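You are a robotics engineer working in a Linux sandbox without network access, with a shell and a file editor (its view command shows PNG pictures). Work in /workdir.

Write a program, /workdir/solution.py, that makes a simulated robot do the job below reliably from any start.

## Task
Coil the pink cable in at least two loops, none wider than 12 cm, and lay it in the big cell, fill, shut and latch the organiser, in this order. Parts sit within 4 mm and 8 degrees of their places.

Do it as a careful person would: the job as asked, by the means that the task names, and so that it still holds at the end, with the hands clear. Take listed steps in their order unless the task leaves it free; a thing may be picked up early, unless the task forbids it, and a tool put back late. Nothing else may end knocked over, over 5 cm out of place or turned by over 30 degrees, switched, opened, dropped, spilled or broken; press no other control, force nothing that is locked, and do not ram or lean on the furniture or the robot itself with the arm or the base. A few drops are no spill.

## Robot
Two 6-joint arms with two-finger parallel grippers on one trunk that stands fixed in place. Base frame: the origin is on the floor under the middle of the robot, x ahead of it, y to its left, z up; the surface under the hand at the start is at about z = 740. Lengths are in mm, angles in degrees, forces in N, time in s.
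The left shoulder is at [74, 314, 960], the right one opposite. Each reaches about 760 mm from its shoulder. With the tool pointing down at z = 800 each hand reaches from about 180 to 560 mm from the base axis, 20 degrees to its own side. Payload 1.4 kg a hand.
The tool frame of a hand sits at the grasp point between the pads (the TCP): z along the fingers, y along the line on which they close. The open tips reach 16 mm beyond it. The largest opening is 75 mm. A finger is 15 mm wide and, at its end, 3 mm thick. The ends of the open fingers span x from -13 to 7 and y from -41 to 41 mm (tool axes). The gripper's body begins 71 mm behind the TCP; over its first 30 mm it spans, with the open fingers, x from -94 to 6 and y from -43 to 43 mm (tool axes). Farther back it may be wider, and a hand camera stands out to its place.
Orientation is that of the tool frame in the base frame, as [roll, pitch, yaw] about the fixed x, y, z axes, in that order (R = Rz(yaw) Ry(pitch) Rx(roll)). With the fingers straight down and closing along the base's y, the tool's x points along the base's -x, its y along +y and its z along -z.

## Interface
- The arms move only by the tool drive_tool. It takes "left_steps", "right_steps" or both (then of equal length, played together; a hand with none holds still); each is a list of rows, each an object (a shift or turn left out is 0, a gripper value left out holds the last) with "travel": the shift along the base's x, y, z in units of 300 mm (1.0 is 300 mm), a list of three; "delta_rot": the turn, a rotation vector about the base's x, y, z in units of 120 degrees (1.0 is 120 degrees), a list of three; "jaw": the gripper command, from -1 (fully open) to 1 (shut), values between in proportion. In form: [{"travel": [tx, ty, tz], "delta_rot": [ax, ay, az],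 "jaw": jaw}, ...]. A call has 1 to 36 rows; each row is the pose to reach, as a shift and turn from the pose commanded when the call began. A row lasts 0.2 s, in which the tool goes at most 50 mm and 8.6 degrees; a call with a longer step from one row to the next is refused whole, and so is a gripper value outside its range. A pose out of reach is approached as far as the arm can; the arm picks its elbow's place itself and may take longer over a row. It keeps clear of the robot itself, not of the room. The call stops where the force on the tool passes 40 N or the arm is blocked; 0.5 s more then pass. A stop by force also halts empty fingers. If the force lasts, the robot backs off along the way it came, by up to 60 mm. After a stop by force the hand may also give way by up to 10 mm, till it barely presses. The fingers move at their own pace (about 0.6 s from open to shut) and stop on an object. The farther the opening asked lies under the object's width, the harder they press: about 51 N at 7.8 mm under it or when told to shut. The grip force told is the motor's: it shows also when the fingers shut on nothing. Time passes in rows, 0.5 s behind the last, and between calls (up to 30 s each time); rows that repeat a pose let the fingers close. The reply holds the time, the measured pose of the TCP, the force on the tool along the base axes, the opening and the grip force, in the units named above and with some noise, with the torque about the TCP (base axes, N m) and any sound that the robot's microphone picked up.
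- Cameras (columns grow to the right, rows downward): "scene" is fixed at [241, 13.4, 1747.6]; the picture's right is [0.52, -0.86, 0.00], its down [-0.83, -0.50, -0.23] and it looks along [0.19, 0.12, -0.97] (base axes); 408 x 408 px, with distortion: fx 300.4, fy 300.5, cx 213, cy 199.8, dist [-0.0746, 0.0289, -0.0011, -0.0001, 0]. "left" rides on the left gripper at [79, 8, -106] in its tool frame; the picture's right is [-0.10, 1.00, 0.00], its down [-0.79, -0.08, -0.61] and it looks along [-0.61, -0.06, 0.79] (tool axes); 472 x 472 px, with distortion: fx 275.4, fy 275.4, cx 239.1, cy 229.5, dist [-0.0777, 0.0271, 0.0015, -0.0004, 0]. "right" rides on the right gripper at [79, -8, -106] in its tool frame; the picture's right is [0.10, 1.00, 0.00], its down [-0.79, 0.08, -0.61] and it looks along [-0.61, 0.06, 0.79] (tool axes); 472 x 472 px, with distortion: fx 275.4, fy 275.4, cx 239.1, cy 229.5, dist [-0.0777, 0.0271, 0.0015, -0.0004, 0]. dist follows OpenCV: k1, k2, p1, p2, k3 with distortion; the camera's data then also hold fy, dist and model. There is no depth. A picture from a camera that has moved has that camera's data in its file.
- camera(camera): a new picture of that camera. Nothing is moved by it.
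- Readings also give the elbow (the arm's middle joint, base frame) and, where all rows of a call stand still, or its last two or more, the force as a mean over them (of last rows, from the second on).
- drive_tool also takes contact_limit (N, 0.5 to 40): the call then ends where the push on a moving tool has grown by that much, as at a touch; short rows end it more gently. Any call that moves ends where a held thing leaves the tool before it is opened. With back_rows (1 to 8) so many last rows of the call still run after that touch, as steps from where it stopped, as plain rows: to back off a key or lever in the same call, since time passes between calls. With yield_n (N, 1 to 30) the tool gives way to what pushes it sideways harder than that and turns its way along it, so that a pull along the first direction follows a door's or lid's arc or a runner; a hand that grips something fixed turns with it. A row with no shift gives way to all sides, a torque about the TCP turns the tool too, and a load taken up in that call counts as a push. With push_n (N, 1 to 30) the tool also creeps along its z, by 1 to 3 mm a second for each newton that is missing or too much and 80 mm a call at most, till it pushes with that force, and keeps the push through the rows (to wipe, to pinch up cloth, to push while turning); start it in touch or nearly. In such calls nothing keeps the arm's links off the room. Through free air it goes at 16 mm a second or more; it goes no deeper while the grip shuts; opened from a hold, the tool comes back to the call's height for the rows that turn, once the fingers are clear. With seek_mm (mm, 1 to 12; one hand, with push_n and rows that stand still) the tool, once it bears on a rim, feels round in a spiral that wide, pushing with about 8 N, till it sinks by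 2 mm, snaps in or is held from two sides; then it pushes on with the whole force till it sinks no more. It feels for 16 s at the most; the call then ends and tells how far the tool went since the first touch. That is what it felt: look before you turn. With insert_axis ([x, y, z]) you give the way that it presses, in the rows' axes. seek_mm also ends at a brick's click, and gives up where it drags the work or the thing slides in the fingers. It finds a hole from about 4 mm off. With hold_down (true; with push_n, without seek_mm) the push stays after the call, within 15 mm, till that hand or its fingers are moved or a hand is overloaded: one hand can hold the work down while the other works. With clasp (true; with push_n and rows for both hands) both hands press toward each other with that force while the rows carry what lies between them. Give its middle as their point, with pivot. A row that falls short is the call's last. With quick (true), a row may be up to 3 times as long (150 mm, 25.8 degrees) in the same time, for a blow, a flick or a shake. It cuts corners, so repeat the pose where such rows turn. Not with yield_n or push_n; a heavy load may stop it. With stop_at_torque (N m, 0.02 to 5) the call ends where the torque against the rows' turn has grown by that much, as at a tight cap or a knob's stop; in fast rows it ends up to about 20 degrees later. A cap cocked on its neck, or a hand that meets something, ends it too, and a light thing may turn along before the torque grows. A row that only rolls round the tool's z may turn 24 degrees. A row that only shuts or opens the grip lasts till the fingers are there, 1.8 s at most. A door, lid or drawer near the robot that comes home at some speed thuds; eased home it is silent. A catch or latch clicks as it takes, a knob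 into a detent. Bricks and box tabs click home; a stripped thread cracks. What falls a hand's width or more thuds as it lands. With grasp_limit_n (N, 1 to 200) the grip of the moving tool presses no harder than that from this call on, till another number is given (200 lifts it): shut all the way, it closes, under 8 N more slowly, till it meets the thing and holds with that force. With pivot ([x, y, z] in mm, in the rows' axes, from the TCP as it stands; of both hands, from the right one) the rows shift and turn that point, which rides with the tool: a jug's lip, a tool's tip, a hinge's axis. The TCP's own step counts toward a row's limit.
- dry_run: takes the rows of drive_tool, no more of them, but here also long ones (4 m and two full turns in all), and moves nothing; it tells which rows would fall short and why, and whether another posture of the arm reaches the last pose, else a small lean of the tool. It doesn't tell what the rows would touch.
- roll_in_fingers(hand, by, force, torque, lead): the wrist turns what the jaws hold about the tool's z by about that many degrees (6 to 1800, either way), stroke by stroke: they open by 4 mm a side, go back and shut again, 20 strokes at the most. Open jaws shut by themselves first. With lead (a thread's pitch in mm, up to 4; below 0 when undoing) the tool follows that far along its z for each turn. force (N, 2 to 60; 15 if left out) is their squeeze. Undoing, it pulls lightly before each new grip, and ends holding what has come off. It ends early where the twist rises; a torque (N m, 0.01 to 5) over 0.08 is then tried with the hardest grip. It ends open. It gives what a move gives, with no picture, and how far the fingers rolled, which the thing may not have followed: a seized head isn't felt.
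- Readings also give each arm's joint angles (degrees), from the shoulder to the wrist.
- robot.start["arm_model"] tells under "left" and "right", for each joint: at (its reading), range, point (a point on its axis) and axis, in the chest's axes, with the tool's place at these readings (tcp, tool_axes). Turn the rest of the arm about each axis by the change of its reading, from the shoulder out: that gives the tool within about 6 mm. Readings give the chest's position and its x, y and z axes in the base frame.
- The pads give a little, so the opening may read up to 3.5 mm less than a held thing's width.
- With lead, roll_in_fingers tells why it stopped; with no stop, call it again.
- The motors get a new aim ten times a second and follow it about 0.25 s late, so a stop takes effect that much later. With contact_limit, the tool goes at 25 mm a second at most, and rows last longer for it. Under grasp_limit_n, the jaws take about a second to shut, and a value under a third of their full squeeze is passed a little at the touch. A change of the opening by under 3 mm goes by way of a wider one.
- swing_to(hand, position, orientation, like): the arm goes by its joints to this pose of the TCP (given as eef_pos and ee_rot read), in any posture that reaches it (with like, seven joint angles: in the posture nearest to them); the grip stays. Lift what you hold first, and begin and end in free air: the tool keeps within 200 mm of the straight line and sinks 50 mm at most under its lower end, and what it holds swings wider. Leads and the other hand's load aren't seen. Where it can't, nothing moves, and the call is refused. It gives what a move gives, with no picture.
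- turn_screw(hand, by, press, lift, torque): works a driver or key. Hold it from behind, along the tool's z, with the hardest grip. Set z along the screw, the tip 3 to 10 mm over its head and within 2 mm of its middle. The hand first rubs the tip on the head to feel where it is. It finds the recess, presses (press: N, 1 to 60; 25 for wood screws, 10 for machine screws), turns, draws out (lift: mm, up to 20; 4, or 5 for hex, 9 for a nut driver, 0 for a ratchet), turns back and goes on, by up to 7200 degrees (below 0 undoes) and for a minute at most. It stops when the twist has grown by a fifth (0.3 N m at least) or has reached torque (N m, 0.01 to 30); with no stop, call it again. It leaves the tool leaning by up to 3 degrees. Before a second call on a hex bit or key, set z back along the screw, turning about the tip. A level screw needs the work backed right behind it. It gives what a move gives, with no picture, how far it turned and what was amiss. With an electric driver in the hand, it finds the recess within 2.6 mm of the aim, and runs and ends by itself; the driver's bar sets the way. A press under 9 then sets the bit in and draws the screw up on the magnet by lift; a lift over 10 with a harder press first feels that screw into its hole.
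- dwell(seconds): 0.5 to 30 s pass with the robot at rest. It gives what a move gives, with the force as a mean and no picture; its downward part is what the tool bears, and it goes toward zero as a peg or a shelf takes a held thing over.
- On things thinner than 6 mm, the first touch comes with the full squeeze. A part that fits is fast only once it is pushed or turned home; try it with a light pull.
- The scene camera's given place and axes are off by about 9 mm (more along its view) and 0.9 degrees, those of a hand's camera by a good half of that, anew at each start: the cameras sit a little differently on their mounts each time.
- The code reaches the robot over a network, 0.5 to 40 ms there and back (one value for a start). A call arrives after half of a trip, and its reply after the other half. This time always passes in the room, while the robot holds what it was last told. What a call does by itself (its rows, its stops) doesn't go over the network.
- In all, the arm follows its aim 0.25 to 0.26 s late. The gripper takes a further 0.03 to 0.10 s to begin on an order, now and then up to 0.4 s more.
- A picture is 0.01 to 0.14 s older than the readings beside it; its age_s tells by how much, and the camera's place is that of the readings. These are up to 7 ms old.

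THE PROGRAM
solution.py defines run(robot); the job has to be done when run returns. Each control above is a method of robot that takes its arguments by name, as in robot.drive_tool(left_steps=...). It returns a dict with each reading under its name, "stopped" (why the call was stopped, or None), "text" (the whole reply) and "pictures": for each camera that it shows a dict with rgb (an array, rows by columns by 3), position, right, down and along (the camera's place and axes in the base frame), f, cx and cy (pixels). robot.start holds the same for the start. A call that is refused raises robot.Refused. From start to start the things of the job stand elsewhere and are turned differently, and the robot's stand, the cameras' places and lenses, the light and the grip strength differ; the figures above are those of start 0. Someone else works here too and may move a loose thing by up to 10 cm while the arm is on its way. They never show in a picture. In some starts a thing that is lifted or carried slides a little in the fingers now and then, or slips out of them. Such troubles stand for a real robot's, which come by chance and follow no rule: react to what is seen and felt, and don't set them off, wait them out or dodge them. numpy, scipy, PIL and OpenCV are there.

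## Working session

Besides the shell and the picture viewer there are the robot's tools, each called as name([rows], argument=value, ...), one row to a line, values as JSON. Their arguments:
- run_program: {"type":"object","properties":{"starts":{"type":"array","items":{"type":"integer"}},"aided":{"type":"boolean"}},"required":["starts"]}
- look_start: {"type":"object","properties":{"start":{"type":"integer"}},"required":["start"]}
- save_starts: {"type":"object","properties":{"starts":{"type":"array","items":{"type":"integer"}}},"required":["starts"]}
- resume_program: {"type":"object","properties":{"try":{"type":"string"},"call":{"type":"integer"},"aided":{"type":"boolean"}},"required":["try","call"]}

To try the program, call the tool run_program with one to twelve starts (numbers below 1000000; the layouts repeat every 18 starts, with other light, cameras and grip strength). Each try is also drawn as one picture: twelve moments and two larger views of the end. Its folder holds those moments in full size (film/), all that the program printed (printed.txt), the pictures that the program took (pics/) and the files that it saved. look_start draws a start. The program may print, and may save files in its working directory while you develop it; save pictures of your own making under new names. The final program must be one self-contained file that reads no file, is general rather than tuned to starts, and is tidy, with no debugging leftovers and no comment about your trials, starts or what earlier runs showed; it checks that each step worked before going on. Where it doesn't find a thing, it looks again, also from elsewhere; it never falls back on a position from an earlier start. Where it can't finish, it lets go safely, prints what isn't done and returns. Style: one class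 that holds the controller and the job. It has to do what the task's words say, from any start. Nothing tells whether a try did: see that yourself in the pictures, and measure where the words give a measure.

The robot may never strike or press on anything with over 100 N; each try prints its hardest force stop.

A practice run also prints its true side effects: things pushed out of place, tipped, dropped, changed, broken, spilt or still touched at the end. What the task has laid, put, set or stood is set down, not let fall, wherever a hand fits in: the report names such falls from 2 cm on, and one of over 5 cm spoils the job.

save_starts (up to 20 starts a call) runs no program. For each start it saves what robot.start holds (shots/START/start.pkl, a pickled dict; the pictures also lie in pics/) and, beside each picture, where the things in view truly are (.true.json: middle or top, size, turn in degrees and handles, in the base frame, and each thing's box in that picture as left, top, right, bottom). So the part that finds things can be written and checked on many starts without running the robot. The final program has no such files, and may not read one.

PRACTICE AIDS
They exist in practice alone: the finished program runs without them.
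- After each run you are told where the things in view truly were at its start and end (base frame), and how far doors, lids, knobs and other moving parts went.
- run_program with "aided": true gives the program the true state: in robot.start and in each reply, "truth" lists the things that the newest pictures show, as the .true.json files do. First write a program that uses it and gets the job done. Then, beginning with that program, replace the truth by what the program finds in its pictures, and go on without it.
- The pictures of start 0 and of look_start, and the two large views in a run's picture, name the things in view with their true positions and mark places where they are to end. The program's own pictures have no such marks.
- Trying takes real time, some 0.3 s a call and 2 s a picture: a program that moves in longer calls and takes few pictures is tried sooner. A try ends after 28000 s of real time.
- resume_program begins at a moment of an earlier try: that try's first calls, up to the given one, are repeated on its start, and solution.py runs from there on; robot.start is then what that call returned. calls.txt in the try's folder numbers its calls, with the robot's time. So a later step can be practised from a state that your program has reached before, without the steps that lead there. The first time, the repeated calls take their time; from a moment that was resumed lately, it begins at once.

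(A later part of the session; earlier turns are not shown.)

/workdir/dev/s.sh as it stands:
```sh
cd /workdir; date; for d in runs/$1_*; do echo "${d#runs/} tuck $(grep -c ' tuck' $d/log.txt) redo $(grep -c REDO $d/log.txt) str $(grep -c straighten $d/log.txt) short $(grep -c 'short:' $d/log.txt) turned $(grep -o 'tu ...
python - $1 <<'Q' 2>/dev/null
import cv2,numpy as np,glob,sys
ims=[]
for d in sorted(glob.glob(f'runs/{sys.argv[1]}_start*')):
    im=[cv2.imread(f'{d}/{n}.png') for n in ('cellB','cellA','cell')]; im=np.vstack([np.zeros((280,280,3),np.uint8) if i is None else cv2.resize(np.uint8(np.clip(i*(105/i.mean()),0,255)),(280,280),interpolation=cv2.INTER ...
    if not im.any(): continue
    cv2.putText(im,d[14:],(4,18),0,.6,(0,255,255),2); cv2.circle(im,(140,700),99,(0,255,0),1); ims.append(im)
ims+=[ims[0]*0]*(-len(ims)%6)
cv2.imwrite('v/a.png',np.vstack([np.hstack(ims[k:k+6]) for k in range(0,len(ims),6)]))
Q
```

```bash
cd /workdir; grep -v -e WARN -e '^$' v7/log3.txt | tail -12; ps aux | grep m7.py | head -3; sh dev/s.sh 072; ls -la --time-style=full-iso runs/072_start*/log.txt runs/072_start*/film.png runs/072_start72/pics/000*
```

```text
Bh median 1.5 5.6 2.2 2.7 2.5 5.8
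Bh cost 3.43 in 36/40 low 35 | r [53. 60. 64.] w [ 96. 107. 117.] turn [1.42 1.56 1.6 ] pen 0.0 lim 0.0
    [9, 51, 36, 28, 19] [[48, -59, 195, 294], [65, -1, 162, 478], [40, -23, 117, 489], [-22, -44, 111, 500], [5, -37, 23, 442], [-14, 7, 11, 511]]
Ah median 7.2 3.6 4.0 6.6 5.1 1.6
Ah cost 2.83 in 38/40 low 38 | r [53. 59. 65.] w [ 95. 105. 118.] turn [1.33 1.42 1.53] pen 0.0 lim 0.0
    [33, 53, 36, 28, 14] [[20, -27, 238, 287], [20, -23, 168, 440], [-28, -63, 65, 409], [-54, 11, 75, 388], [-46, 17, 71, 451], [-39, -5, 10, 431]]
Bh median 4.3 5.0 4.4 5.5 2.4 2.2
Bh cost 2.97 in 36/40 low 36 | r [52. 59. 64.] w [ 92. 102. 114.] turn [1.48 1.54 1.61] pen 0.0 lim 0.0
    [13, 50, 34, 32, 19] [[45, -47, 202, 295], [55, 8, 165, 495], [41, -9, 131, 478], [-10, -44, 107, 507], [1, -35, 14, 435], [-16, 17, 12, 503]]
Ah median 0.9 10.1 2.7 5.4 1.5 4.9
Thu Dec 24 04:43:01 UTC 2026
072_start72 tuck 6 redo 0 str 1 short 2 turned 265 230  513.1 513.1 COILED {}
072_start75 tuck 0 redo 0 str 1 short 1 turned 277 230  467.3 467.3 COILED {}
072_start77 tuck 0 redo 0 str 0 short 0 turned 284 270  450.1 450.1 COILED {}
072_start83 tuck 2 redo 1 str 6 short 10 turned 254    the pink cable could not be laid in a loop
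-rw-r--r-- 1 agent agent  901418 1970-01-01 00:00:00.000000000 +0000 runs/072_start72/film.png
-rw-r--r-- 1 agent agent    6008 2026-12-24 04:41:35.156326350 +0000 runs/072_start72/log.txt
-rw-r--r-- 1 agent agent     276 1970-01-01 00:00:00.000000000 +0000 runs/072_start72/pics/000_left.json
-rw-r--r-- 1 agent agent  313776 1970-01-01 00:00:00.000000000 +0000 runs/072_start72/pics/000_left.png
-rw-r--r-- 1 agent agent     274 1970-01-01 00:00:00.000000000 +0000 runs/072_start72/pics/000_right.json
-rw-r--r-- 1 agent agent  281501 1970-01-01 00:00:00.000000000 +0000 runs/072_start72/pics/000_right.png
-rw-r--r-- 1 agent agent     274 1970-01-01 00:00:00.000000000 +0000 runs/072_start72/pics/000_scene.json
-rw-r--r-- 1 agent agent  213612 1970-01-01 00:00:00.000000000 +0000 runs/072_start72/pics/000_scene.png
-rw-r--r-- 1 agent agent  916871 1970-01-01 00:00:00.000000000 +0000 runs/072_start75/film.png
-rw-r--r-- 1 agent agent    4556 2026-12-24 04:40:28.782814697 +0000 runs/072_start75/log.txt
-rw-r--r-- 1 agent agent  899977 1970-01-01 00:00:00.000000000 +0000 runs/072_start77/film.png
-rw-r--r-- 1 agent agent    4154 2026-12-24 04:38:57.904615893 +0000 runs/072_start77/log.txt
-rw-r--r-- 1 agent agent 1018238 1970-01-01 00:00:00.000000000 +0000 runs/072_start83/film.png
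-rw-r--r-- 1 agent agent    6733 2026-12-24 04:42:21.224339415 +0000 runs/072_start83/log.txt
```

```bash
cd /workdir; sed -n 1010,1400p dev/job.py
```

```text
        """Lay the plug of one half of the cable down at a place."""
        for attempt in range(3):
            plug = self.find_plug(sense)
            grip = plug and self.grip_plug(plug, 0)
            if grip:
                self.ends[sense] = spot
                self.sweep('right', [(*self.tip('right')[:2], 800, grip[0]), (*spot, 800, pointing), (*spot, TABLE + 7, pointing)], grip[1])
                self.let_go('right')
                return

    def pull(self, sense):
        """Heading along which one half of the cable is drawn out, clear of the parked plug and of the lid."""
        return -85 - np.clip(0.22 * (self.box[0] - 335), 0, 18) if sense > 0 else -70 + 0.3 * min(self.box[2], 0)

    def straighten(self, sense, length):
        """Draw one half of the cable out by its plug or, where that cannot be gripped, by a strand."""
        plug = self.find_plug(sense)
        grip = plug and self.grip_plug(plug, -sense)
        self.note('straighten', grip)
        if not grip:
            self.pull_clear(sense)
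            return
        (yaw, lean, pointing), pull, kinks = grip, self.pull(sense), len(self.kinks[sense])
        spot = self.ends[sense] = self.tip('left')[:2] + (length - 50 - 55 * kinks) * heading(pull)
        goal, height = yaw - sense * (wrap(sense * (pointing - pull) - 80 * kinks - 20) + 70), 70
        if self.in_cell(plug[0]) > -30:
            goal, height = yaw - sense * 200, 170
        self.put_down([(*plug[0], TABLE + height, yaw), (*spot, TABLE + 60, goal), (*spot, TABLE + 7, goal)], lean)

    def pull_clear(self, sense):
        """Draw one half of the cable a little away from the organiser, by the free strand nearest to its plug."""
        centre = (self.ends[sense] + self.placed([-130, 0, 0])[:2]) / 2
        view = self.look('right', centre, yaw=0.6 * self.radial('right', centre), height=930)
        cells = np.argwhere(np.nan_to_num(self.pink_map(view, centre, 150)) > 0.35) + centre - 150 if view else np.zeros((0, 2))
        for point in sorted(cells[self.off_box(cells) > 25], key=lambda cell: np.linalg.norm(cell - self.ends[sense]))[:600:20]:
            near = cells[np.linalg.norm(cells - point, axis=1) < 19]
            point = near.mean(0)
            axes = np.linalg.svd(near - point)[2]
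            stance = len(near) > 80 and np.abs((near - point) @ axes[1]).max() < 7 and self.plug_stance(point, bearing(axes[0]), sense, 27)
            if stance:
                point = self.locate_strand(point, bearing(axes[0]), ['right'], 3)
                if point is not None and self.pinch_strand('right', point, facing(*stance[:2])):
                    shift, (yaw, lean, _) = np.r_[70 * heading(self.box[2] - 90)], stance
                    self.put_down([(*point[:2], TABLE + 70, yaw), (*(point[:2] + shift), TABLE + 60, yaw), (*(point[:2] + shift), TABLE + 6, yaw)], lean)
                    self.ends[sense] = self.ends[sense] + shift
                self.note('pull clear', point)
                return

    def view_tail(self, centre):
        yaw = 0.6 * self.radial('right', centre)
        return self.look('right', centre - 45 * heading(yaw), yaw=yaw, height=915)

    def tail(self, sense, length):
        """The end of one half of the cable as points 4 mm apart from its plug on, how pink each is, and all the pink near it."""
        plug = self.find_plug(sense)
        if plug is None or self.in_cell(plug[0]) > 0:
            return None
        centre = plug[0] - 35 * heading(plug[1]) + 12 * len(self.kinks[sense]) * heading(plug[1] + 90 * sense)
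        view = self.view_tail(centre)
        plug = self.own_plug(view, centre, 130, sense)
        if plug is None:
            return None
        point, pointing, _ = plug
        top = self.pink_map(view, centre, 180, TABLE + 2)
        cells, pink = self.trace(top, point - 12 * heading(pointing) - centre + 180, pointing + 180, length, [0] + self.kinks[sense])
        self.show(view, centre, 180, cells)
        return cells + centre - 180, pink, np.argwhere(np.nan_to_num(top) > 0.3) + centre - 180

    def hook(self, sense):
        """The same for an end that may cross itself: its stretch between two bends is sought where it was laid down."""
        line, k = self.hooks.pop(sense), int(HOLD / 4) - 1
        centre, shifts, best = line[k], np.array(list(product(range(-40, 41), repeat=2))), (-1, None)
        view = self.view_tail(centre)
        if view is None:
            return None
        top = np.nan_to_num(self.pink_map(view, centre, 180))
        score = ndi.gaussian_filter(top.clip(0, 0.7), 1.6)
        for swing in range(-63, 19, 3):
            shape = (line - centre) @ turn('z', -sense * swing)[:2, :2] + 180
            match = ndi.map_coordinates(score, (shifts[:, None] + shape[k - 7:k + 7]).T, order=1).mean(0)
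            match -= 0.002 * np.linalg.norm(shifts, axis=1) + 0.001 * abs(swing + 20)
            if match.max() > best[0]:
                best = match.max(), shape + shifts[match.argmax()], swing, shifts[match.argmax()]
        cells = best[1]
        pink = ndi.map_coordinates(ndi.maximum_filter(top, 3), cells.T, order=1)
        pink[:k - 7] = 1.0
        self.note('hook', round(best[0], 2), best[2:])
        self.show(view, centre, 180, np.repeat(cells[k - 7:k + 7:6], 10, 0))
        return (cells + centre - 180, pink, np.argwhere(top > 0.3) + centre - 180) if best[0] > 0.2 else None

    def grip_tail(self, sense, along):
        """Pinch the bare cable about this far behind a plug, or give None.

        Gives the end's shape round the fingers, how far along it they hold, the hand's yaw and lean and the cable's heading.
        """
        found = self.hook(sense) if sense in self.hooks else self.tail(sense, max(along + 45, 130))
        if found is None:
            self.note('no tail')
            return None
        line, pink, cells = found
        for k in sorted(range(max(int(along / 4) - 4, 3), int(along / 4) + 4), key=lambda k: abs(4 * k + 4 - along)):
            course = bearing(line[k - 2] - line[k + 2])
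            offsets = cells - line[k]
            beside = np.abs(offsets @ heading(course + 90))[np.abs(offsets @ heading(course)) < 13]
            width = min(30.0, 2 * beside[beside > 8].min(initial=99) - 10)
            clear = width > 15 and self.off_box(line[k]) > 12 and pink[k] > 0.38 and np.mean(pink[:k + 3] > 0.25) > 0.85
            stance = clear and self.plug_stance(line[k], course, sense, width)
            if stance:
                break
        else:
            self.note('no tail grip', along, line[k] - self.box[:2], round(width), np.mean(pink[:k + 3] > 0.25))
            return None
        yaw, lean, parallel = stance
        rot = facing(yaw, lean)
        self.approach('right', self.resting('right', line[k], rot, width, TABLE), rot)
        opening = self.pinch('right', line[k], rot, width)
        self.note('tail', 4 * k + 4, np.round(line[k] - self.box[:2]), round(course), 'yaw', round(yaw), lean, round(width), opening, 'bend', round(sense * wrap(bearing(line[0] - line[6]) - bearing(line[14] - line[24]))))
        if opening > 5.5:
            self.let_go('right')
            return None
        return (line - line[k]) @ turn('z', parallel - yaw)[:2, :2], 4 * k + 4, yaw, lean, course + yaw - parallel

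    def put_down(self, way, lean):
        """Carry the cable along a way that ends on the table, and leave it there."""
        self.sweep('right', way, lean)
        self.sink('right', TABLE + 6)
        self.let_go('right', 16)

    @staticmethod
    def plug_of(shape, length=14):
        """The place this far ahead of the first point of a cable's end: the middle of its plug, or its tip."""
        return shape[0] + length * heading(bearing(shape[0] - shape[2]))

    def turn_round(self, sense, length, grip, yaw):
        """Lay the held end down turned toward the cell, for a new grip from the other side, its hook clear of the organiser."""
        shape, along, gripped, lean, course = grip
        plan, tip = LOBES[sense], self.tip('right')[:2]
        ahead = np.vstack([self.plug_of(shape, 32), shape[:along // 4]])
        self.anchor(plan['anchor'][0], plan['aside'], plan['anchor'][2])
        for reach in np.arange(0.68 * length, length - 32, 4):
            at = self.tip('left')[:2] + reach * heading(plan['drop'])
            turned = min(sense * (self.radial('right', at) + 85 - plan['drop']) % 360, 128 + 0.75 * (length - reach))
            hooks = np.array([at + ahead @ turn('z', course - plan['drop'] - sense * less)[:2, :2] for less in np.linspace(turned - 60, turned, 7)])
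            if self.off_box(hooks).min() > 12:
                break
        goal = yaw + 90 * sense + wrap(plan['drop'] + sense * (turned - 90) - (course + yaw - gripped))
        self.note('turn round', round(length), round(reach), round(turned), round(self.off_box(hooks).min()), round(yaw), round(goal))
        self.sweep('right', [(*tip, TABLE + 20, yaw), (*(at + [10 * sense, -8]), TABLE + 40, goal - 15 * sense), (*at, TABLE + 6, goal)], lean)
        self.sink('right', TABLE + 6)
        swing = bearing(self.pose('right')[1][:2, 1]) - 90 - gripped
        self.hooks[sense] = self.tip('right')[:2] + shape @ turn('z', -swing)[:2, :2]
        self.ends[sense] = hooks[3, 1]
        self.let_go('right', 16)

    def tauten(self, pull):
        """Creep along a heading till the cable holds the right hand back; gives the distance between the hands, or None."""
        for step in range(12):
            before = self.tip('right')[:2] @ heading(pull)
            self.move('right', self.target['right'][0] + np.r_[9 * heading(pull), 0], step=9)
            if step and self.tip('right')[:2] @ heading(pull) - before < 4.5:
                return (self.tip('right') - self.tip('left'))[:2] @ heading(pull)
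        return None

    def kink(self, sense, length):
        """Bend the end of one half of the cable, so that it keeps a hook, and leave that turned toward the cell."""
        pull = self.pull(sense)
        for place, bend in KINKS:
            for attempt in range(6):
                grip = self.grip_tail(sense, place)
                if not grip:
                    if attempt % 2:
                        self.straighten(sense, length)
                    continue
                (shape, along, yaw, lean, course), held = grip, self.tip('left')[:2]
                straight = yaw + wrap(pull - course)
                spot = held + (length - along - 25) * heading(pull)
                self.sweep('right', [(*self.tip('right')[:2], TABLE + 12, yaw), (*spot, TABLE + 12, straight + 15 * sense)], lean)
                reach = self.tauten(pull)
                self.note('taut', reach and round(reach + along), round(length))
                if reach:
                    break
                self.put_down([(*spot, TABLE + 8, straight)], lean)
                self.ends[sense] = spot + self.plug_of(shape) @ turn('z', yaw - straight)[:2, :2]
                self.check_anchor()
            else:
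                raise self.Failed('the end of the pink cable could not be gripped')
            spot, length, bent = held + (reach - 10) * heading(pull), reach + along - 5, straight + sense * bend
            self.sweep('right', [(*(spot + 10 * heading(pull)), TABLE + 12, straight + 40 * sense), (*spot, TABLE + 12, bent)], lean)
            self.kinks[sense].append(along + 5)
            if place == KINKS[-1][0]:
                self.turn_round(sense, length - along, grip, bent)
            else:
                spot += 10 * heading(pull + 90 * sense) - 35 * heading(pull)
                self.put_down([(*spot, TABLE + 8, bent - 10 * sense)], lean)
                self.ends[sense] = spot + self.plug_of(shape) @ turn('z', yaw - bent + 20 * sense)[:2, :2]

    def check_anchor(self):
        if not self.holds('left'):
            raise self.Failed('the pink cable slipped from the left hand')

    def lay(self, sense, grip, turned):
        """Raise the held end high, turn it round and lower it into the big cell, so that its half forms a loop."""
        (_, _, yaw, lean, _), plan = grip, LOBES[sense]
        way = np.array([(x * sense, y, TABLE + z, yaw + sense * max(0, total - turned)) for x, y, z, total in plan['path']])
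        way[:, :2] = self.box[:2] + way[:, :2] @ turn('z', -plan['yaw'])[:2, :2]
        self.sweep('right', [(*self.tip('right')[:2], TABLE + 80, yaw), way[0]], lean, (0, -15))
        if not self.holds('right'):
            self.let_go('right')
            return False
        self.anchor(plan['yaw'], *plan['hold'][0])
        self.sweep('right', way, lean, (0, -15))
        self.anchor(plan['yaw'], *plan['hold'][1])
        self.sink('right', TABLE + 10)
        self.ends[sense] = self.box[:2]
        self.let_go('right')
        self.rise('right', 880)
        self.anchor(plan['yaw'], *plan['hold'][2])
        return True

    def lobe(self, sense, length):
        """Make one half of the cable into a loop in the big cell, while the left hand holds the middle."""
        plan = LOBES[sense]
        self.anchor(*plan['anchor'])
        self.kink(sense, length)
        self.view_cell()
        for stroke in range(10):
            grip = self.grip_tail(sense, HOLD)
            if not grip:
                if stroke % 2:
                    self.straighten(sense, length)
                continue
            _, along, yaw, _, course = grip
            turned = 220 + wrap(sense * (course - plan['yaw'] - 90 - 90 * sense) - 220)
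            room = sense * (self.radial('right', self.box) - yaw) + 120
            self.note('stroke', sense, 'turned', round(turned), 'can', round(turned + room))
            if turned + room < plan['path'][-1][3] - 40:
                self.turn_round(sense, length - along - 30, grip, yaw)
            elif self.lay(sense, grip, turned):
                if self.lies_inside(sense):
                    return
                self.note('REDO')
                self.check_anchor()
                self.anchor(*plan['anchor'])
                self.straighten(sense, length)
        raise self.Failed('the pink cable could not be laid in a loop')

    def view_cell(self, hand='right'):
        """Look down on the big cell, as straight as a hand can, and take the organiser's pose anew."""
        goals = [self.aim(hand, self.box[:2], yaw=self.box[2] - SIDE[hand] * aside, lean=lean, height=height)
                 for aside, lean, height in product((0, 25, -25, -50, 50), (-14, -8), (920, 895))]
        goals = sorted(filter(None, goals), key=lambda goal: np.linalg.norm((goal[0] + goal[1] @ CAMERA - self.box)[:2]) // 25)
        for goal in goals[:5:2]:
            self.move(hand, *goal, jaw=75, hold=1)
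            view = self.picture(hand)
            if self.relocate(view):
                return view
        raise self.Failed('the organiser was not found again')

    def inside(self, view, places):
        """How far inside the big cell's walls something may be that shows at these places on the level of their top."""
        eye = self.camera(view)[0]
        return np.maximum(self.in_cell(places), self.in_cell(eye[:2] + (places - eye[:2]) * (eye[2] - TABLE - 4) / (eye[2] - RIM)))

    def overhang(self, view, plug):
        """How far a plug sticks out over the big cell's walls."""
        point, pointing, width = plug
        return -self.inside(view, point + np.arange(-9, 1.3 * width + 1)[:, None] * heading(pointing)).min()

    def outline(self, view):
        """Points on the outline of all the pink in and round the big cell, on the level of the top of its walls."""
        mask = ndi.binary_opening(np.nan_to_num(self.pink_map(view, self.box[:2], 140, RIM + 3 + self.lift)) > 0.33)
        return np.argwhere(mask & ~ndi.binary_erosion(mask)) + self.box[:2] - 140

    def lies_inside(self, sense):
        """Put the plug of a half that has been laid into the big cell; False if it lies too far out for that."""
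        for attempt in range(3):
            view = self.view_cell()
            self.save(view, ('cellB' if sense > 0 else 'cellA') + '_' * attempt)
            plug = self.own_plug(view, self.box[:2], 140, sense, RIM + 3 + self.lift)
            self.note('laid', plug and round(self.overhang(view, plug), 1), np.sum(self.inside(view, self.outline(view)) < -5))
            if plug is None and (sense > 0 or self.inside(view, self.outline(view)).min() < -12):
                plug = self.find_plug(sense, 4)
                plug = plug if plug and self.in_cell(plug[0]) < -10 else None
            if plug is None or self.in_cell(plug[0]) > -10 and self.overhang(view, plug) < -0.5:
                return True
            if self.in_cell(plug[0]) < -110 or attempt == 2:
                return self.in_cell(plug[0]) > -15
            self.tuck(*plug, sense)

    def spill(self, view):
        """Place, heading and thickness of a piece of the pink cable that lies on or over the big cell's walls, or None."""
        for plug in self.plugs(view, self.box[:2], 140, RIM + 3 + self.lift):
            if self.overhang(view, plug) > -0.5:
                return plug
        cells = self.outline(view)
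        depth = self.inside(view, cells)
        self.note('spill', view['hand'], np.sort(depth)[[0, 8, 30]], np.round(self.local(self.camera(view)[0])))
        if np.sum(depth < 0) < 9:
            return None
        far = cells[depth.argmin()]
        if depth.min() < -15:
            view = self.look(view['hand'], far, yaw=0.6 * self.radial(view['hand'], far), lean=10, height=950)
            for plug in self.plugs(view, far, 140, self.draped(far)) if view else ():
                if self.in_cell(plug[0]) < -8:
                    return plug
        near = cells[np.linalg.norm(cells - far, axis=1) < 18]
        axis = np.linalg.svd(near - near.mean(0), full_matrices=False)[2][0]
        return near.mean(0), bearing(axis * np.sign(axis @ (near.mean(0) - self.box[:2]))), 0

    def tuck(self, point, pointing, thick, sense=0):
        """Put a piece that sticks out back into the big cell, a plug with a turn along its loop; False if it is not gripped."""
        sense = sense or (1 if thick < 13.5 else -1)
        if thick:
            grip = self.grip_plug((point, pointing, thick), sense)
        else:
            point = self.locate_strand(point, pointing, ['right'], 3)
            grip = point is not None and self.plug_stance(point, pointing, sense, 27)
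            grip = grip and self.pinch_strand('right', point, facing(*grip[:2]), 8) and grip
        self.note('tuck', point, round(pointing), round(thick), grip, self.opening('right'))
        if not grip:
            return False
        (yaw, lean, pointing), tip = grip, self.tip('right')
        side, radius = bearing(tip[:2] - self.box[:2]), np.linalg.norm(tip[:2] - self.box[:2])
        advance = np.clip(1.35 * (radius - 50), 15, 120) * bool(thick)
        swing = sense * np.clip(100 + wrap(sense * (side - pointing) + advance), 0, 200) * bool(thick)
        between, spot = (self.box[:2] + r * heading(side + sense * share * advance) for r, share in ((15 + radius / 2, 0.5), (30, 1)))
        self.note('swing', round(radius), round(advance), round(swing))
        self.sweep('right', [(*tip[:2], max(tip[2], RIM) + 12, yaw), (*between, RIM + 22, yaw + 0.6 * swing),
                             (*spot, RIM + 14, yaw + 1.1 * swing), (*spot, TABLE + 12, yaw + swing)], lean, step=20)
        self.sink('right', TABLE + 11)
        self.ends[sense] = spot
        self.let_go('right', 16)
        return True

    def wipe(self, point):
        """Push a piece that lies on a wall into the big cell with the shut fingers, and press it down there."""
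        back, left = self.local(point)
        side = 90 * np.sign(left) if abs(left) - 65 > abs(back) - 61 else 180 * (back < 0)
        out, along = heading(self.box[2] + side), heading(self.box[2] + side + 90)
        wall, aside = 67 if side % 180 else 63, np.clip((point - self.box[:2]) @ along, -46, 46)
        start, low = max((point - self.box[:2]) @ out - wall, 0) + 16, RIM + {0: 3, 90: 0}.get(side, -4)
        stops = ((start, 1, RIM + 30, 0), (start, 1, low, 0), (4, 1, low, 0), (3, 1, RIM + 2, 0), (-12, 0.85, RIM + 2, 10),
                 (-14, 0.8, RIM - 12, 28), (-34, 0.8, RIM + 16, 32))
        for hand, pitch, flip in product(HANDS[::-1], (0, -12, 12, -24, 24), (-90, 90)):
            poses = []
            for beyond, share, height, lean in stops:
                rot = turn(np.r_[along, 0], -lean) @ facing(self.box[2] + side + flip * np.sign(aside or 1), pitch)
                poses.append((self.resting(hand, self.box[:2] + (wall + beyond) * out + share * aside * along, rot, 4, height), rot))
            if all(self.reachable(hand, *pose) for pose in poses):
                break
        else:
            self.note('no wipe', side)
            return False
        self.park(OTHER[hand])
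        self.approach(hand, *poses[0], jaw=0)
        misses = []
        for pos, rot in poses:
            self.move(hand, self.target[hand][0] + pos - self.pose(hand)[0], rot, step=8, angle=5)
            self.move(hand, self.target[hand][0] + np.clip(pos - self.pose(hand)[0], -8, 8), step=8)
            misses.append(np.round([(self.pose(hand)[0] - pos)[:2] @ out, self.pose(hand)[0][2] - pos[2]]))
        self.note('wipe', hand, side, round(aside), round(start), pitch, flip, *misses)
        self.rise(hand, 860)
        return True

    def wind(self):
        """Hold the middle of the pink cable over the big cell and lay each half round in it."""
        middle = self.take_middle()
        lengths = {-1: middle, 1: CABLE - 30 - middle}
        if not self.anchor(*LOBES[1]['anchor']):
            raise self.Failed('the left hand cannot hold the cable over the big cell')
        if min(np.linalg.norm(self.ends[1] - place) for place in (self.ends[-1], self.parking())) < 110:
            self.straighten(1, lengths[1])
        self.move_plug(-1, self.parking(), -85)
        self.keep(lengths=lengths)
        for sense in (1, -1):
            self.lobe(sense, lengths[sense])
        self.park('right')
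        self.anchor(24, 32, 12, 12)
        self.let_go('left')
        self.park('left')

    def coil(self):
        """Coil the pink cable in the big cell."""
        self.wind()
        for attempt in range(7):
            for hand in HANDS[::-1]:
                self.park(OTHER[hand])
                view = self.view_cell(hand)
                self.save(view, 'cell' if hand == 'right' else 'cellL')
                self.save(view, 'cell%d' % attempt)
                spill = self.spill(view)
```

View /workdir/v/a.png

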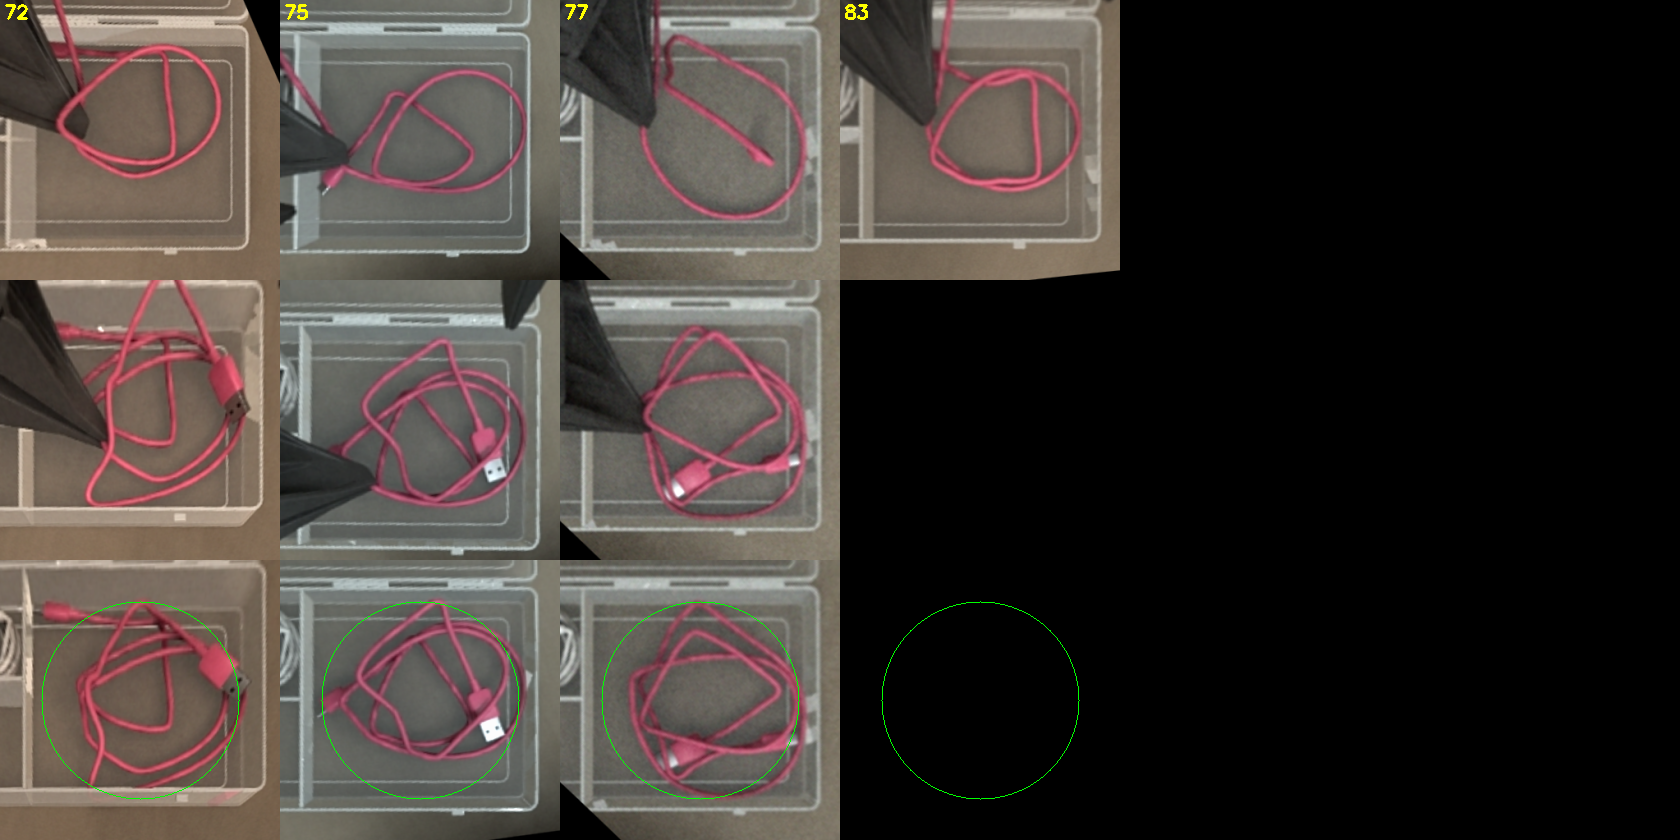

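```bash
cd /workdir; sleep 20; grep -v -e WARN -e '^$' v7/log3.txt | tail -3; pkill -f m7.py; cut -c1-170 runs/072_start83/log.txt | tail -75
```

```text
Ah median 0.9 10.1 2.7 5.4 1.5 4.9
Ah cost 3.59 in 35/40 low 33 | r [52. 57. 67.] w [ 95. 102. 116.] turn [1.34 1.45 1.58] pen 0.0 lim 0.0
    [33, 55, 38, 29, 12] [[42, -14, 232, 319], [-3, -31, 178, 460], [-24, -63, 52, 388], [-49, -13, 67, 400], [-48, 18, 68, 451], [-37, -8, 11, 441]]
338.8 line up -6 0.66
342.9 sweep [] (-39, 0, 0) (-39, 0, 0)
348.2 pull clear [562.  -61.  750.5]
350.7 own 1 [38. 46.] 10.7 1.4 4.1
350.7 no tail
351.9 own 1 [39. 45.] 9.8 0.5 4.1
351.9 no tail
353.0 own 1 [40. 44.] 9.8 0.5 4.1
353.8 short: 75 ['row 1 (row 1: the arm would meet the other arm; short by 22.0 mm and 0.0 degrees)']
357.8 strand right [449.9  31. ] 83 0.04 [429.4  26.3 753. ]
357.8 grip None 83 False
357.8 straighten None
363.6 strand right [566.7 -63.4] -61 0.63 [554.4 -70.1 750.5]
367.4 line up -1 0.73
371.2 sweep [] (-40, 0, -8) (-40, 0, 0)
376.0 pull clear [554.4 -70.1 750.5]
378.6 own 1 [40.  4.] 13.1 1.5 4.1
378.6 no tail
379.6 own 1 [38. 10.] 12.4 0.7 4.1
379.6 no tail
380.6 own 1 [38. 10.] 13.1 0.9 4.1
383.6 short: 31 ['row 5 (row 5: the arm would meet the other arm; short by 10.0 mm and 9.0 degrees)']
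384.4 short: 42 ['row 1 (row 1: the arm would meet the other arm; short by 10.0 mm and 7.0 degrees)']
384.4 strand right [447.4  -2.4] 117 0.65 [426.1  -8.1 778. ]
384.4 grip [426.1  -8.1 778. ] 117 (-84.0469190579142, -24, -63.046919057914195)
396.2 straighten None
403.4 strand right [541.4 -65.4] -49 0.65 [533.3 -71.3 758. ]
406.1 line up 0 0.6
410.2 sweep [] (0, 0, 0) (0, 0, 0)
415.2 pull clear [533.3 -71.3 758. ]
416.7 own 1 [ 45. -11.] 11.6 1.1 4.1
416.7 no tail
417.9 own 1 [38. 45.] 10.7 1.2 4.1
417.9 no tail
419.1 own 1 [38. 47.] 10.7 0.2 4.1
420.0 short: 75 ['row 1 (row 1: the arm would meet the other arm; short by 25.0 mm and 0.0 degrees)']
423.9 strand right [447.5  34. ] 84 0.2 [426.1  28.7 753. ]
423.9 grip None 84 False
423.9 straighten None
428.5 strand right [521.  -79.5] -58 0.62 [507.4 -88.  763. ]
430.6 line up 0 0.59
434.6 sweep [] (-9, 0, 0) (-9, 0, 0)
439.4 pull clear [507.4 -88.  763. ]
441.1 own 1 [36. 47.] 11.0 1.3 4.1
441.1 no tail
442.4 own 1 [38. 46.] 11.0 0.0 4.1
442.4 no tail
443.4 own 1 [38. 46.] 11.0 0.0 4.1
444.2 short: 68 ['row 1 (row 1: the arm would meet the other arm; short by 28.0 mm and 0.0 degrees)']
445.0 short: 166 ['row 1 (row 1: the arm would meet the other arm; short by 9.0 mm and 2.0 degrees)']
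446.4 strand right [448.   33.2] 84 0.43 [444.1  32.2 753. ]
446.4 grip [444.1  32.2 753. ] 84 None
446.4 straighten None
451.5 strand right [479.3 -84.7] 109 0.67 [467.1 -89.  765.5]
456.0 line up -1 0.69
460.2 sweep [] (-71, 0, 0) (-71, 0, 0)
462.0 short: 47 []
465.4 pull clear [467.1 -89.  765.5]
465.4 Traceback (most recent call last):
  File "solution.py", line 1851, in run
    try: test(s, robot)
         ~~~~^^^^^^^^^^
  File "solution.py", line 1785, in test
    s.coil()
    ~~~~~~^^
  File "solution.py", line 1393, in coil
    self.wind()
    ~~~~~~~~~^^
  File "solution.py", line 1385, in wind
    self.lobe(sense, lengths[sense])
    ~~~~~~~~~^^^^^^^^^^^^^^^^^^^^^^^
  File "solution.py", line 1254, in lobe
    raise self.Failed('the pink cable could not be laid in a loop')
<run_path>.Job.Failed: the pink cable could not be laid in a loop
```

```bash
cd /workdir; cut -c1-170 runs/072_start72/log.txt | tail -48; sed -n 1400,1430p dev/job.py
```

```text
403.1 sweep [] (162, -8, -16) (95, -8, -24)
406.6 holds right 11.7 125 1.7 51.3
408.7 sweep [] (95, -8, -24) (-32, 0, -16)
427.6 relocate 21 224 [7.3 3.5 2.4] 0.5
427.6 own -1 [ 18. -43.] 16.0 1.1 3.2
427.6 laid -6.1 11
441.8 relocate 32 240 [ 0.2  0.4 -0. ] -0.6
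441.8 spill right [-2.  -0.2  6.1] [-147.   -3.]
441.8 no wipe 0
446.8 strand right [452.7 108.6] 96 0.78 [450.7 108.1 745.5]
446.8 tuck [450.7 108.1 745.5] 96 0 None 74.5
450.1 relocate 33 238 [-0.6  0.4  0.1] 0.1
450.1 spill right [-2.2 -0.2  6.1] [-147.   -4.]
450.1 no wipe 0
454.0 strand right [451.9 109.7] -74 0.76 [453.9 110.1 743. ]
457.2 line up 2 0.21
457.2 no room [451.9 109.6 743. ]
457.2 tuck [453.9 110.1 743. ] -74 0 False 31.6
460.9 relocate 32 238 [ 0.1 -0.2  0. ] -0.5
460.9 spill right [-2.2 -0.2  6.1] [-147.   -3.]
460.9 no wipe 0
464.8 strand right [452.  109.5] -74 0.77 [453.9 110.1 743. ]
468.0 line up 3 0.67
468.0 no room [451.  109.2 743. ]
468.0 tuck [453.9 110.1 743. ] -74 0 False 32.2
471.5 relocate 32 243 [-0.1  0.3 -0. ] -0.4
471.5 spill right [-2.  -0.2  6.1] [-146.   -3.]
471.5 no wipe 0
476.5 strand right [452.  109.1] 96 0.78 [451.1 108.8 745.5]
476.5 tuck [451.1 108.8 745.5] 96 0 None 75.1
479.8 relocate 31 243 [-0.  -0.2 -0. ] -0.3
479.8 spill right [-2.  -0.2  6.1] [-147.   -3.]
479.8 no wipe 0
484.8 strand right [451.9 108.8] 95 0.78 [451.  108.6 745.5]
484.8 tuck [451.  108.6 745.5] 95 0 None 75.1
488.1 relocate 31 248 [-0.  -0.1  0. ] -0.4
488.1 spill right [-1.7 -0.2  6.1] [-147.   -3.]
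488.1 no wipe 0
492.0 strand right [451.2 110.2] -65 0.76 [453.2 110.7 743. ]
494.9 line up 0 0.79
499.7 tuck [453.2 110.7 743. ] -65 0 (-16.294447822543503, 46, -65.2944478225435) 0.6
499.7 swing 63 0 0
499.7 sweep [] (-16, 0, 0) (-16, 0, 0)
507.0 relocate 36 245 [  8.6 -16.9   3.9] -0.7
507.0 spill right [7.5 8.4 9.6] [-151.   28.]
513.1 relocate 35 275 [-2.6  1.9  0.1] 0.6
513.1 spill left [0.6 2.5 6.2] [-14.   5.]
513.1 COILED {}
                spill = self.spill(view)
                if spill:
                    self.park('left')
                    pinch = spill[2] and attempt % 3 < 2 or self.in_cell(spill[0]) < -22
                    if not (pinch and self.tuck(*spill)) and not self.wipe(spill[0]) and not pinch:
                        self.tuck(*spill)
                    break
            else:
                return
        raise self.Failed('the pink cable does not lie coiled in the big cell')

    def release(self):
        """Set down what the hands hold, and take them away."""
        for hand in HANDS[::-1]:
            if self.opening(hand) < 20:
                tip = self.tip(hand)
                self.rise(hand, self.target[hand][0][2] - max(0, tip[2] - self.relief(tip) - 18))
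                self.let_go(hand)
            self.park(hand)

    # ---------------------------------------------------------------- the white cable

    def bundle_match(self, view, pose, camera, part):
        """How well the white cable's pattern at a pose (x, y, heading of its back, lift) correlates with a view."""
        pixels = self.project(view, self.placed(BUNDLE[part], pose), camera)
        seen = ndi.map_coordinates(view['bright'], pixels.T[::-1], order=1)
        return np.corrcoef(np.exp(seen), BUNDLE_SHADE[part])[0, 1] if seen.min() > 0 else 0.0

    def fit_bundle(self, view, pose, steps=(3, 3, 8, 0), part=slice(None)):
        """Score and pose of the best match of the white cable near a pose."""
        camera, pose = self.camera(view), np.array(pose, float)
```

View /workdir/runs/072_start83/tiles.png

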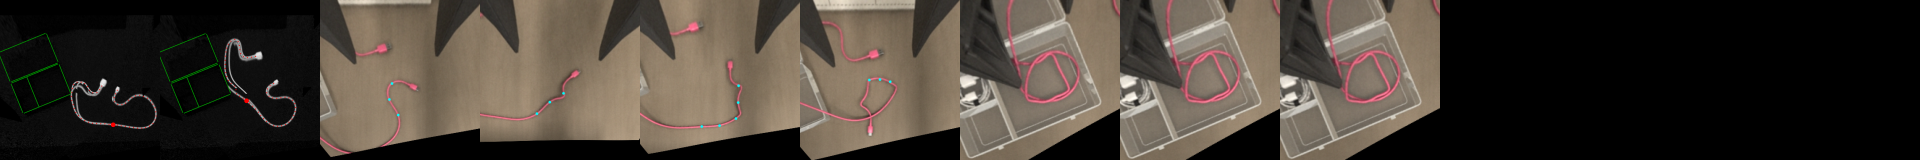

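```bash
cd /workdir; cut -c1-170 runs/072_start83/log.txt | grep -n -B14 -A12 REDO; cat dev/hook.py; cat dev/t_f.py; cat dev/mk.sh
```

```text
50-277.4 own 1 [140.   7.] 7.9 3.8 4.1
51-277.4 laid 73.0 366
52-283.2 strand right [441.1 -20.8] 107 0.68 [451.1 -14.2 750.5]
53-283.2 grip [451.1 -14.2 750.5] 107 None
54-283.2 tuck [550.3  -6.9] -57 8 None 74.6
55-285.9 relocate 29 261 [-0.5  1.1  0.3] 0.4
56-285.9 own 1 [140.   9.] 9.0 0.9 4.1
57-285.9 laid 73.6 356
58-291.6 strand right [440.3 -19.3] 110 0.62 [450.8 -11.6 748. ]
59-291.6 grip [450.8 -11.6 748. ] 110 None
60-291.6 tuck [549.6  -3.8] -56 9 None 74.6
61-294.3 relocate 29 264 [-0.   0.1 -0. ] 0.2
62-294.3 own 1 [139.   8.] 7.2 1.4 4.1
63-294.3 laid 72.4 358
64:294.3 REDO
65-294.3 holds left 14.0 44 1.3 60.4
66-298.7 own 1 [39. 44.] 10.7 2.1 4.1
67-300.9 short: 173 ['row 1 (row 1: the arm would meet the other arm; short by 9.0 mm and 2.0 degrees)']
68-302.3 strand right [448.8  31.2] 79 0.53 [444.8  30.8 750.5]
69-302.3 grip [444.8  30.8 750.5] 79 None
70-302.3 straighten None
71-308.6 strand right [576.8 -43.7] -60 0.64 [571.8 -47.1 748. ]
72-310.9 line up -15 0.51
73-317.6 sweep [] (-32, 0, 0) (-32, 0, 0)
74-322.9 pull clear [571.8 -47.1 748. ]
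75-325.2 own 1 [36. 45.] 11.0 1.3 4.1
76-325.2 no tail


import pickle, traceback, os
VARIANT = int(os.getcwd().split('start')[-1]) if 'start' in os.getcwd() else 0
class Debug(Job):
    def note(self, *words):
        print(round(self.reply['t'], 1), *words, file=open('log.txt', 'a'))

    def keep(self, name='state', **more):
        pickle.dump(dict(error=self.error, box=self.box, level=self.level, ends=self.ends, kinks=self.kinks, start={k: v for k, v in self.robot.start.items() if k != 'pictures'}, **more), open(name + '.pkl', 'wb'))
        self.note(name.upper(), more)

    def save(self, view, name):
        self.show(view, self.box[:2], 110, height=RIM + 3 + self.lift)
        cv2.imwrite(name + '.png', np.uint8(np.clip(1.3 * self.overhead(view, view['rgb'][..., ::-1].copy(), self.box[:2], 85, 748 + self.lift, self.box[2], 0.5), 0, 255))[::-1, ::-1])

    def plot(self, top, cells):
        im = cv2.cvtColor(np.uint8(np.clip(np.nan_to_num(top, nan=.3), 0, 1) * 255), cv2.COLOR_GRAY2BGR)
        for k, c in enumerate(cells[::4]): cv2.circle(im, (int(c[1]), int(c[0])), 9 if k == 26 else 2, (0, 0, 255), -1)
        for a, b in LINES[[0, 1, 2, 3, 4, 10, 11, 12, 13]]: cv2.line(im, *(tuple(np.int32(self.placed(p)[:2] - MAP_CENTRE + MAP_HALF)[::-1].tolist()) for p in (a, b)), (0, 160, 0), 2)
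        c = int(np.clip(self.box[1] - 120 - MAP_CENTRE[1] + MAP_HALF[1], 310, 610)); im = np.vstack([im, np.zeros((59, im.shape[1], 3), np.uint8)])[:, c - 310:c + 310]
        self.tile(im[::-1, ::-1].copy())

    def snap(self, tag='', half=260):
        shot = self.robot.camera(camera='scene')['pictures']['scene']
        view = dict(focal=np.array([shot['f'], shot['fy']]), middle=np.array([shot['cx'], shot['cy']]), dist=np.array(shot['dist'], float))
        cam = np.array(shot['position'], float), np.array([shot['right'], shot['down'], shot['along']], float).T
        g = np.linspace(half, -half, 240); P = np.dstack([*np.meshgrid(self.box[0] + g, self.box[1] - 90 + g, indexing='ij'), np.full((240, 240), 750)])
        px = self.project(view, P, cam).astype(np.float32); im = cv2.remap(np.asarray(shot['rgb'], np.float32), px[..., 0], px[..., 1], cv2.INTER_CUBIC)
        im = np.uint8(np.clip(im[..., ::-1] * 110 / im.mean(), 0, 255)).copy(); cv2.putText(im, tag, (3, 14), 0, .5, (0, 255, 255), 1); self.tile(im)

    def spy(self, tag):
        truth = self.robot.camera(camera='scene').get('truth') or []
        box = [t for t in truth if t['name'] == 'guest cable organiser']; rel = []
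        for t in truth if box else ():
            if 'white' in t['name']:
                d = np.array(t['centre']) - box[0]['centre']; rel.append(np.array([d[:2] @ heading(box[0]['yaw'] + 90), d[:2] @ heading(box[0]['yaw'] + 180) + 33.4, t['centre'][2] - 752, wrap(t['yaw'] - box[0]['yaw'])]))
        self.note('spy', tag, *[t.get('now') if 'now' in t else np.r_[t['centre'], t['yaw']] for t in sorted(truth, key=lambda t: t['name']) if 'organiser' in t['name'] and abs(t.get('now', 0) - 88) > .3], *sorted(rel, key=lambda r: r[0]))

    def raw(self, hand, box=(90, 390)):
        v = self.picture(hand); a, b = box; im = cv2.resize(np.uint8(np.clip(v['rgb'][a - 40:b - 40, a:b, ::-1] * 1.4, 0, 255)), (240, 240), interpolation=cv2.INTER_AREA)
        self.tile(im)

    def tile(self, im):
        self.tiles = getattr(self, 'tiles', []) + [cv2.resize(im, (160, 160), interpolation=cv2.INTER_AREA)]
        tiles = self.tiles + [np.zeros_like(self.tiles[0])] * (-len(self.tiles) % 12)
        cv2.imwrite('tiles.png', np.vstack([np.hstack(tiles[k:k + 12]) for k in range(0, len(tiles), 12)]))

    def show(self, view, centre, half, strand=(), cell=None, yaw=0, width=0, height=TABLE + 3):
        im = np.uint8(np.clip(self.overhead(view, view['rgb'][..., ::-1].copy(), centre, half, height) * 1.3, 0, 255))
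        for p in strand[9::10]: cv2.circle(im, (int(p[1]), int(p[0])), 3, (255, 255, 0), -1)
        for sg in (-1, 1) if cell is not None else ():
            a, b = (cell + sg * (width + 3) / 2 * heading(yaw + 90) + k * heading(yaw) for k in (-6, 6))
            cv2.line(im, (int(a[1]), int(a[0])), (int(b[1]), int(b[0])), (0, 255, 0), 2)
        self.tile(im[::-1, ::-1].copy())


def run(robot):
    np.set_printoptions(precision=1, suppress=True, linewidth=200, legacy='1.25')
    if 'RESUME' in globals():
        now = robot.start; robot.start = pickle.load(open(f'/workdir/runs/{RESUME}/cal.pkl', 'rb'))['start']; s = Debug(robot)
        s.__dict__.update(pickle.load(open(f'/workdir/runs/{RESUME}/{globals().get("STATE", "state")}.pkl', 'rb'))); s.reply = {**s.reply, **now}
        [s.resume(h) for h in HANDS]
    else: s = Debug(robot)
    try: test(s, robot)
    except Exception: s.note(traceback.format_exc()[-900:]); print('EXC')
Debug.heard = lambda s: [s.note('SOUND', l[-90:]) for l in s.reply['text'].split('\n') if any(w in l for w in ('click', 'thud', 'crack'))]
_picture = Debug.picture
def _capped(s, hand):
    if s.reply['t'] > getattr(s, 'limit', 900): raise TimeoutError('time cap')
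    return _picture(s, hand)
Debug.picture = _capped

def test(s, robot):
    s.survey()
    s.keep('cal')
    s.make_room()
    s.coil()
    s.keep('coiled')
    s.fill(); s.shut()
    s.latch('left'); s.latch('right')
    s.park('right'); s.show(s.view_box('left'), s.placed([33, 0, 0])[:2], 130, height=770); s.park('left'); s.note('DONE')
cd /workdir; cat dev/job.py dev/$1.py dev/hook.py > solution.py; python -m py_compile solution.py
```

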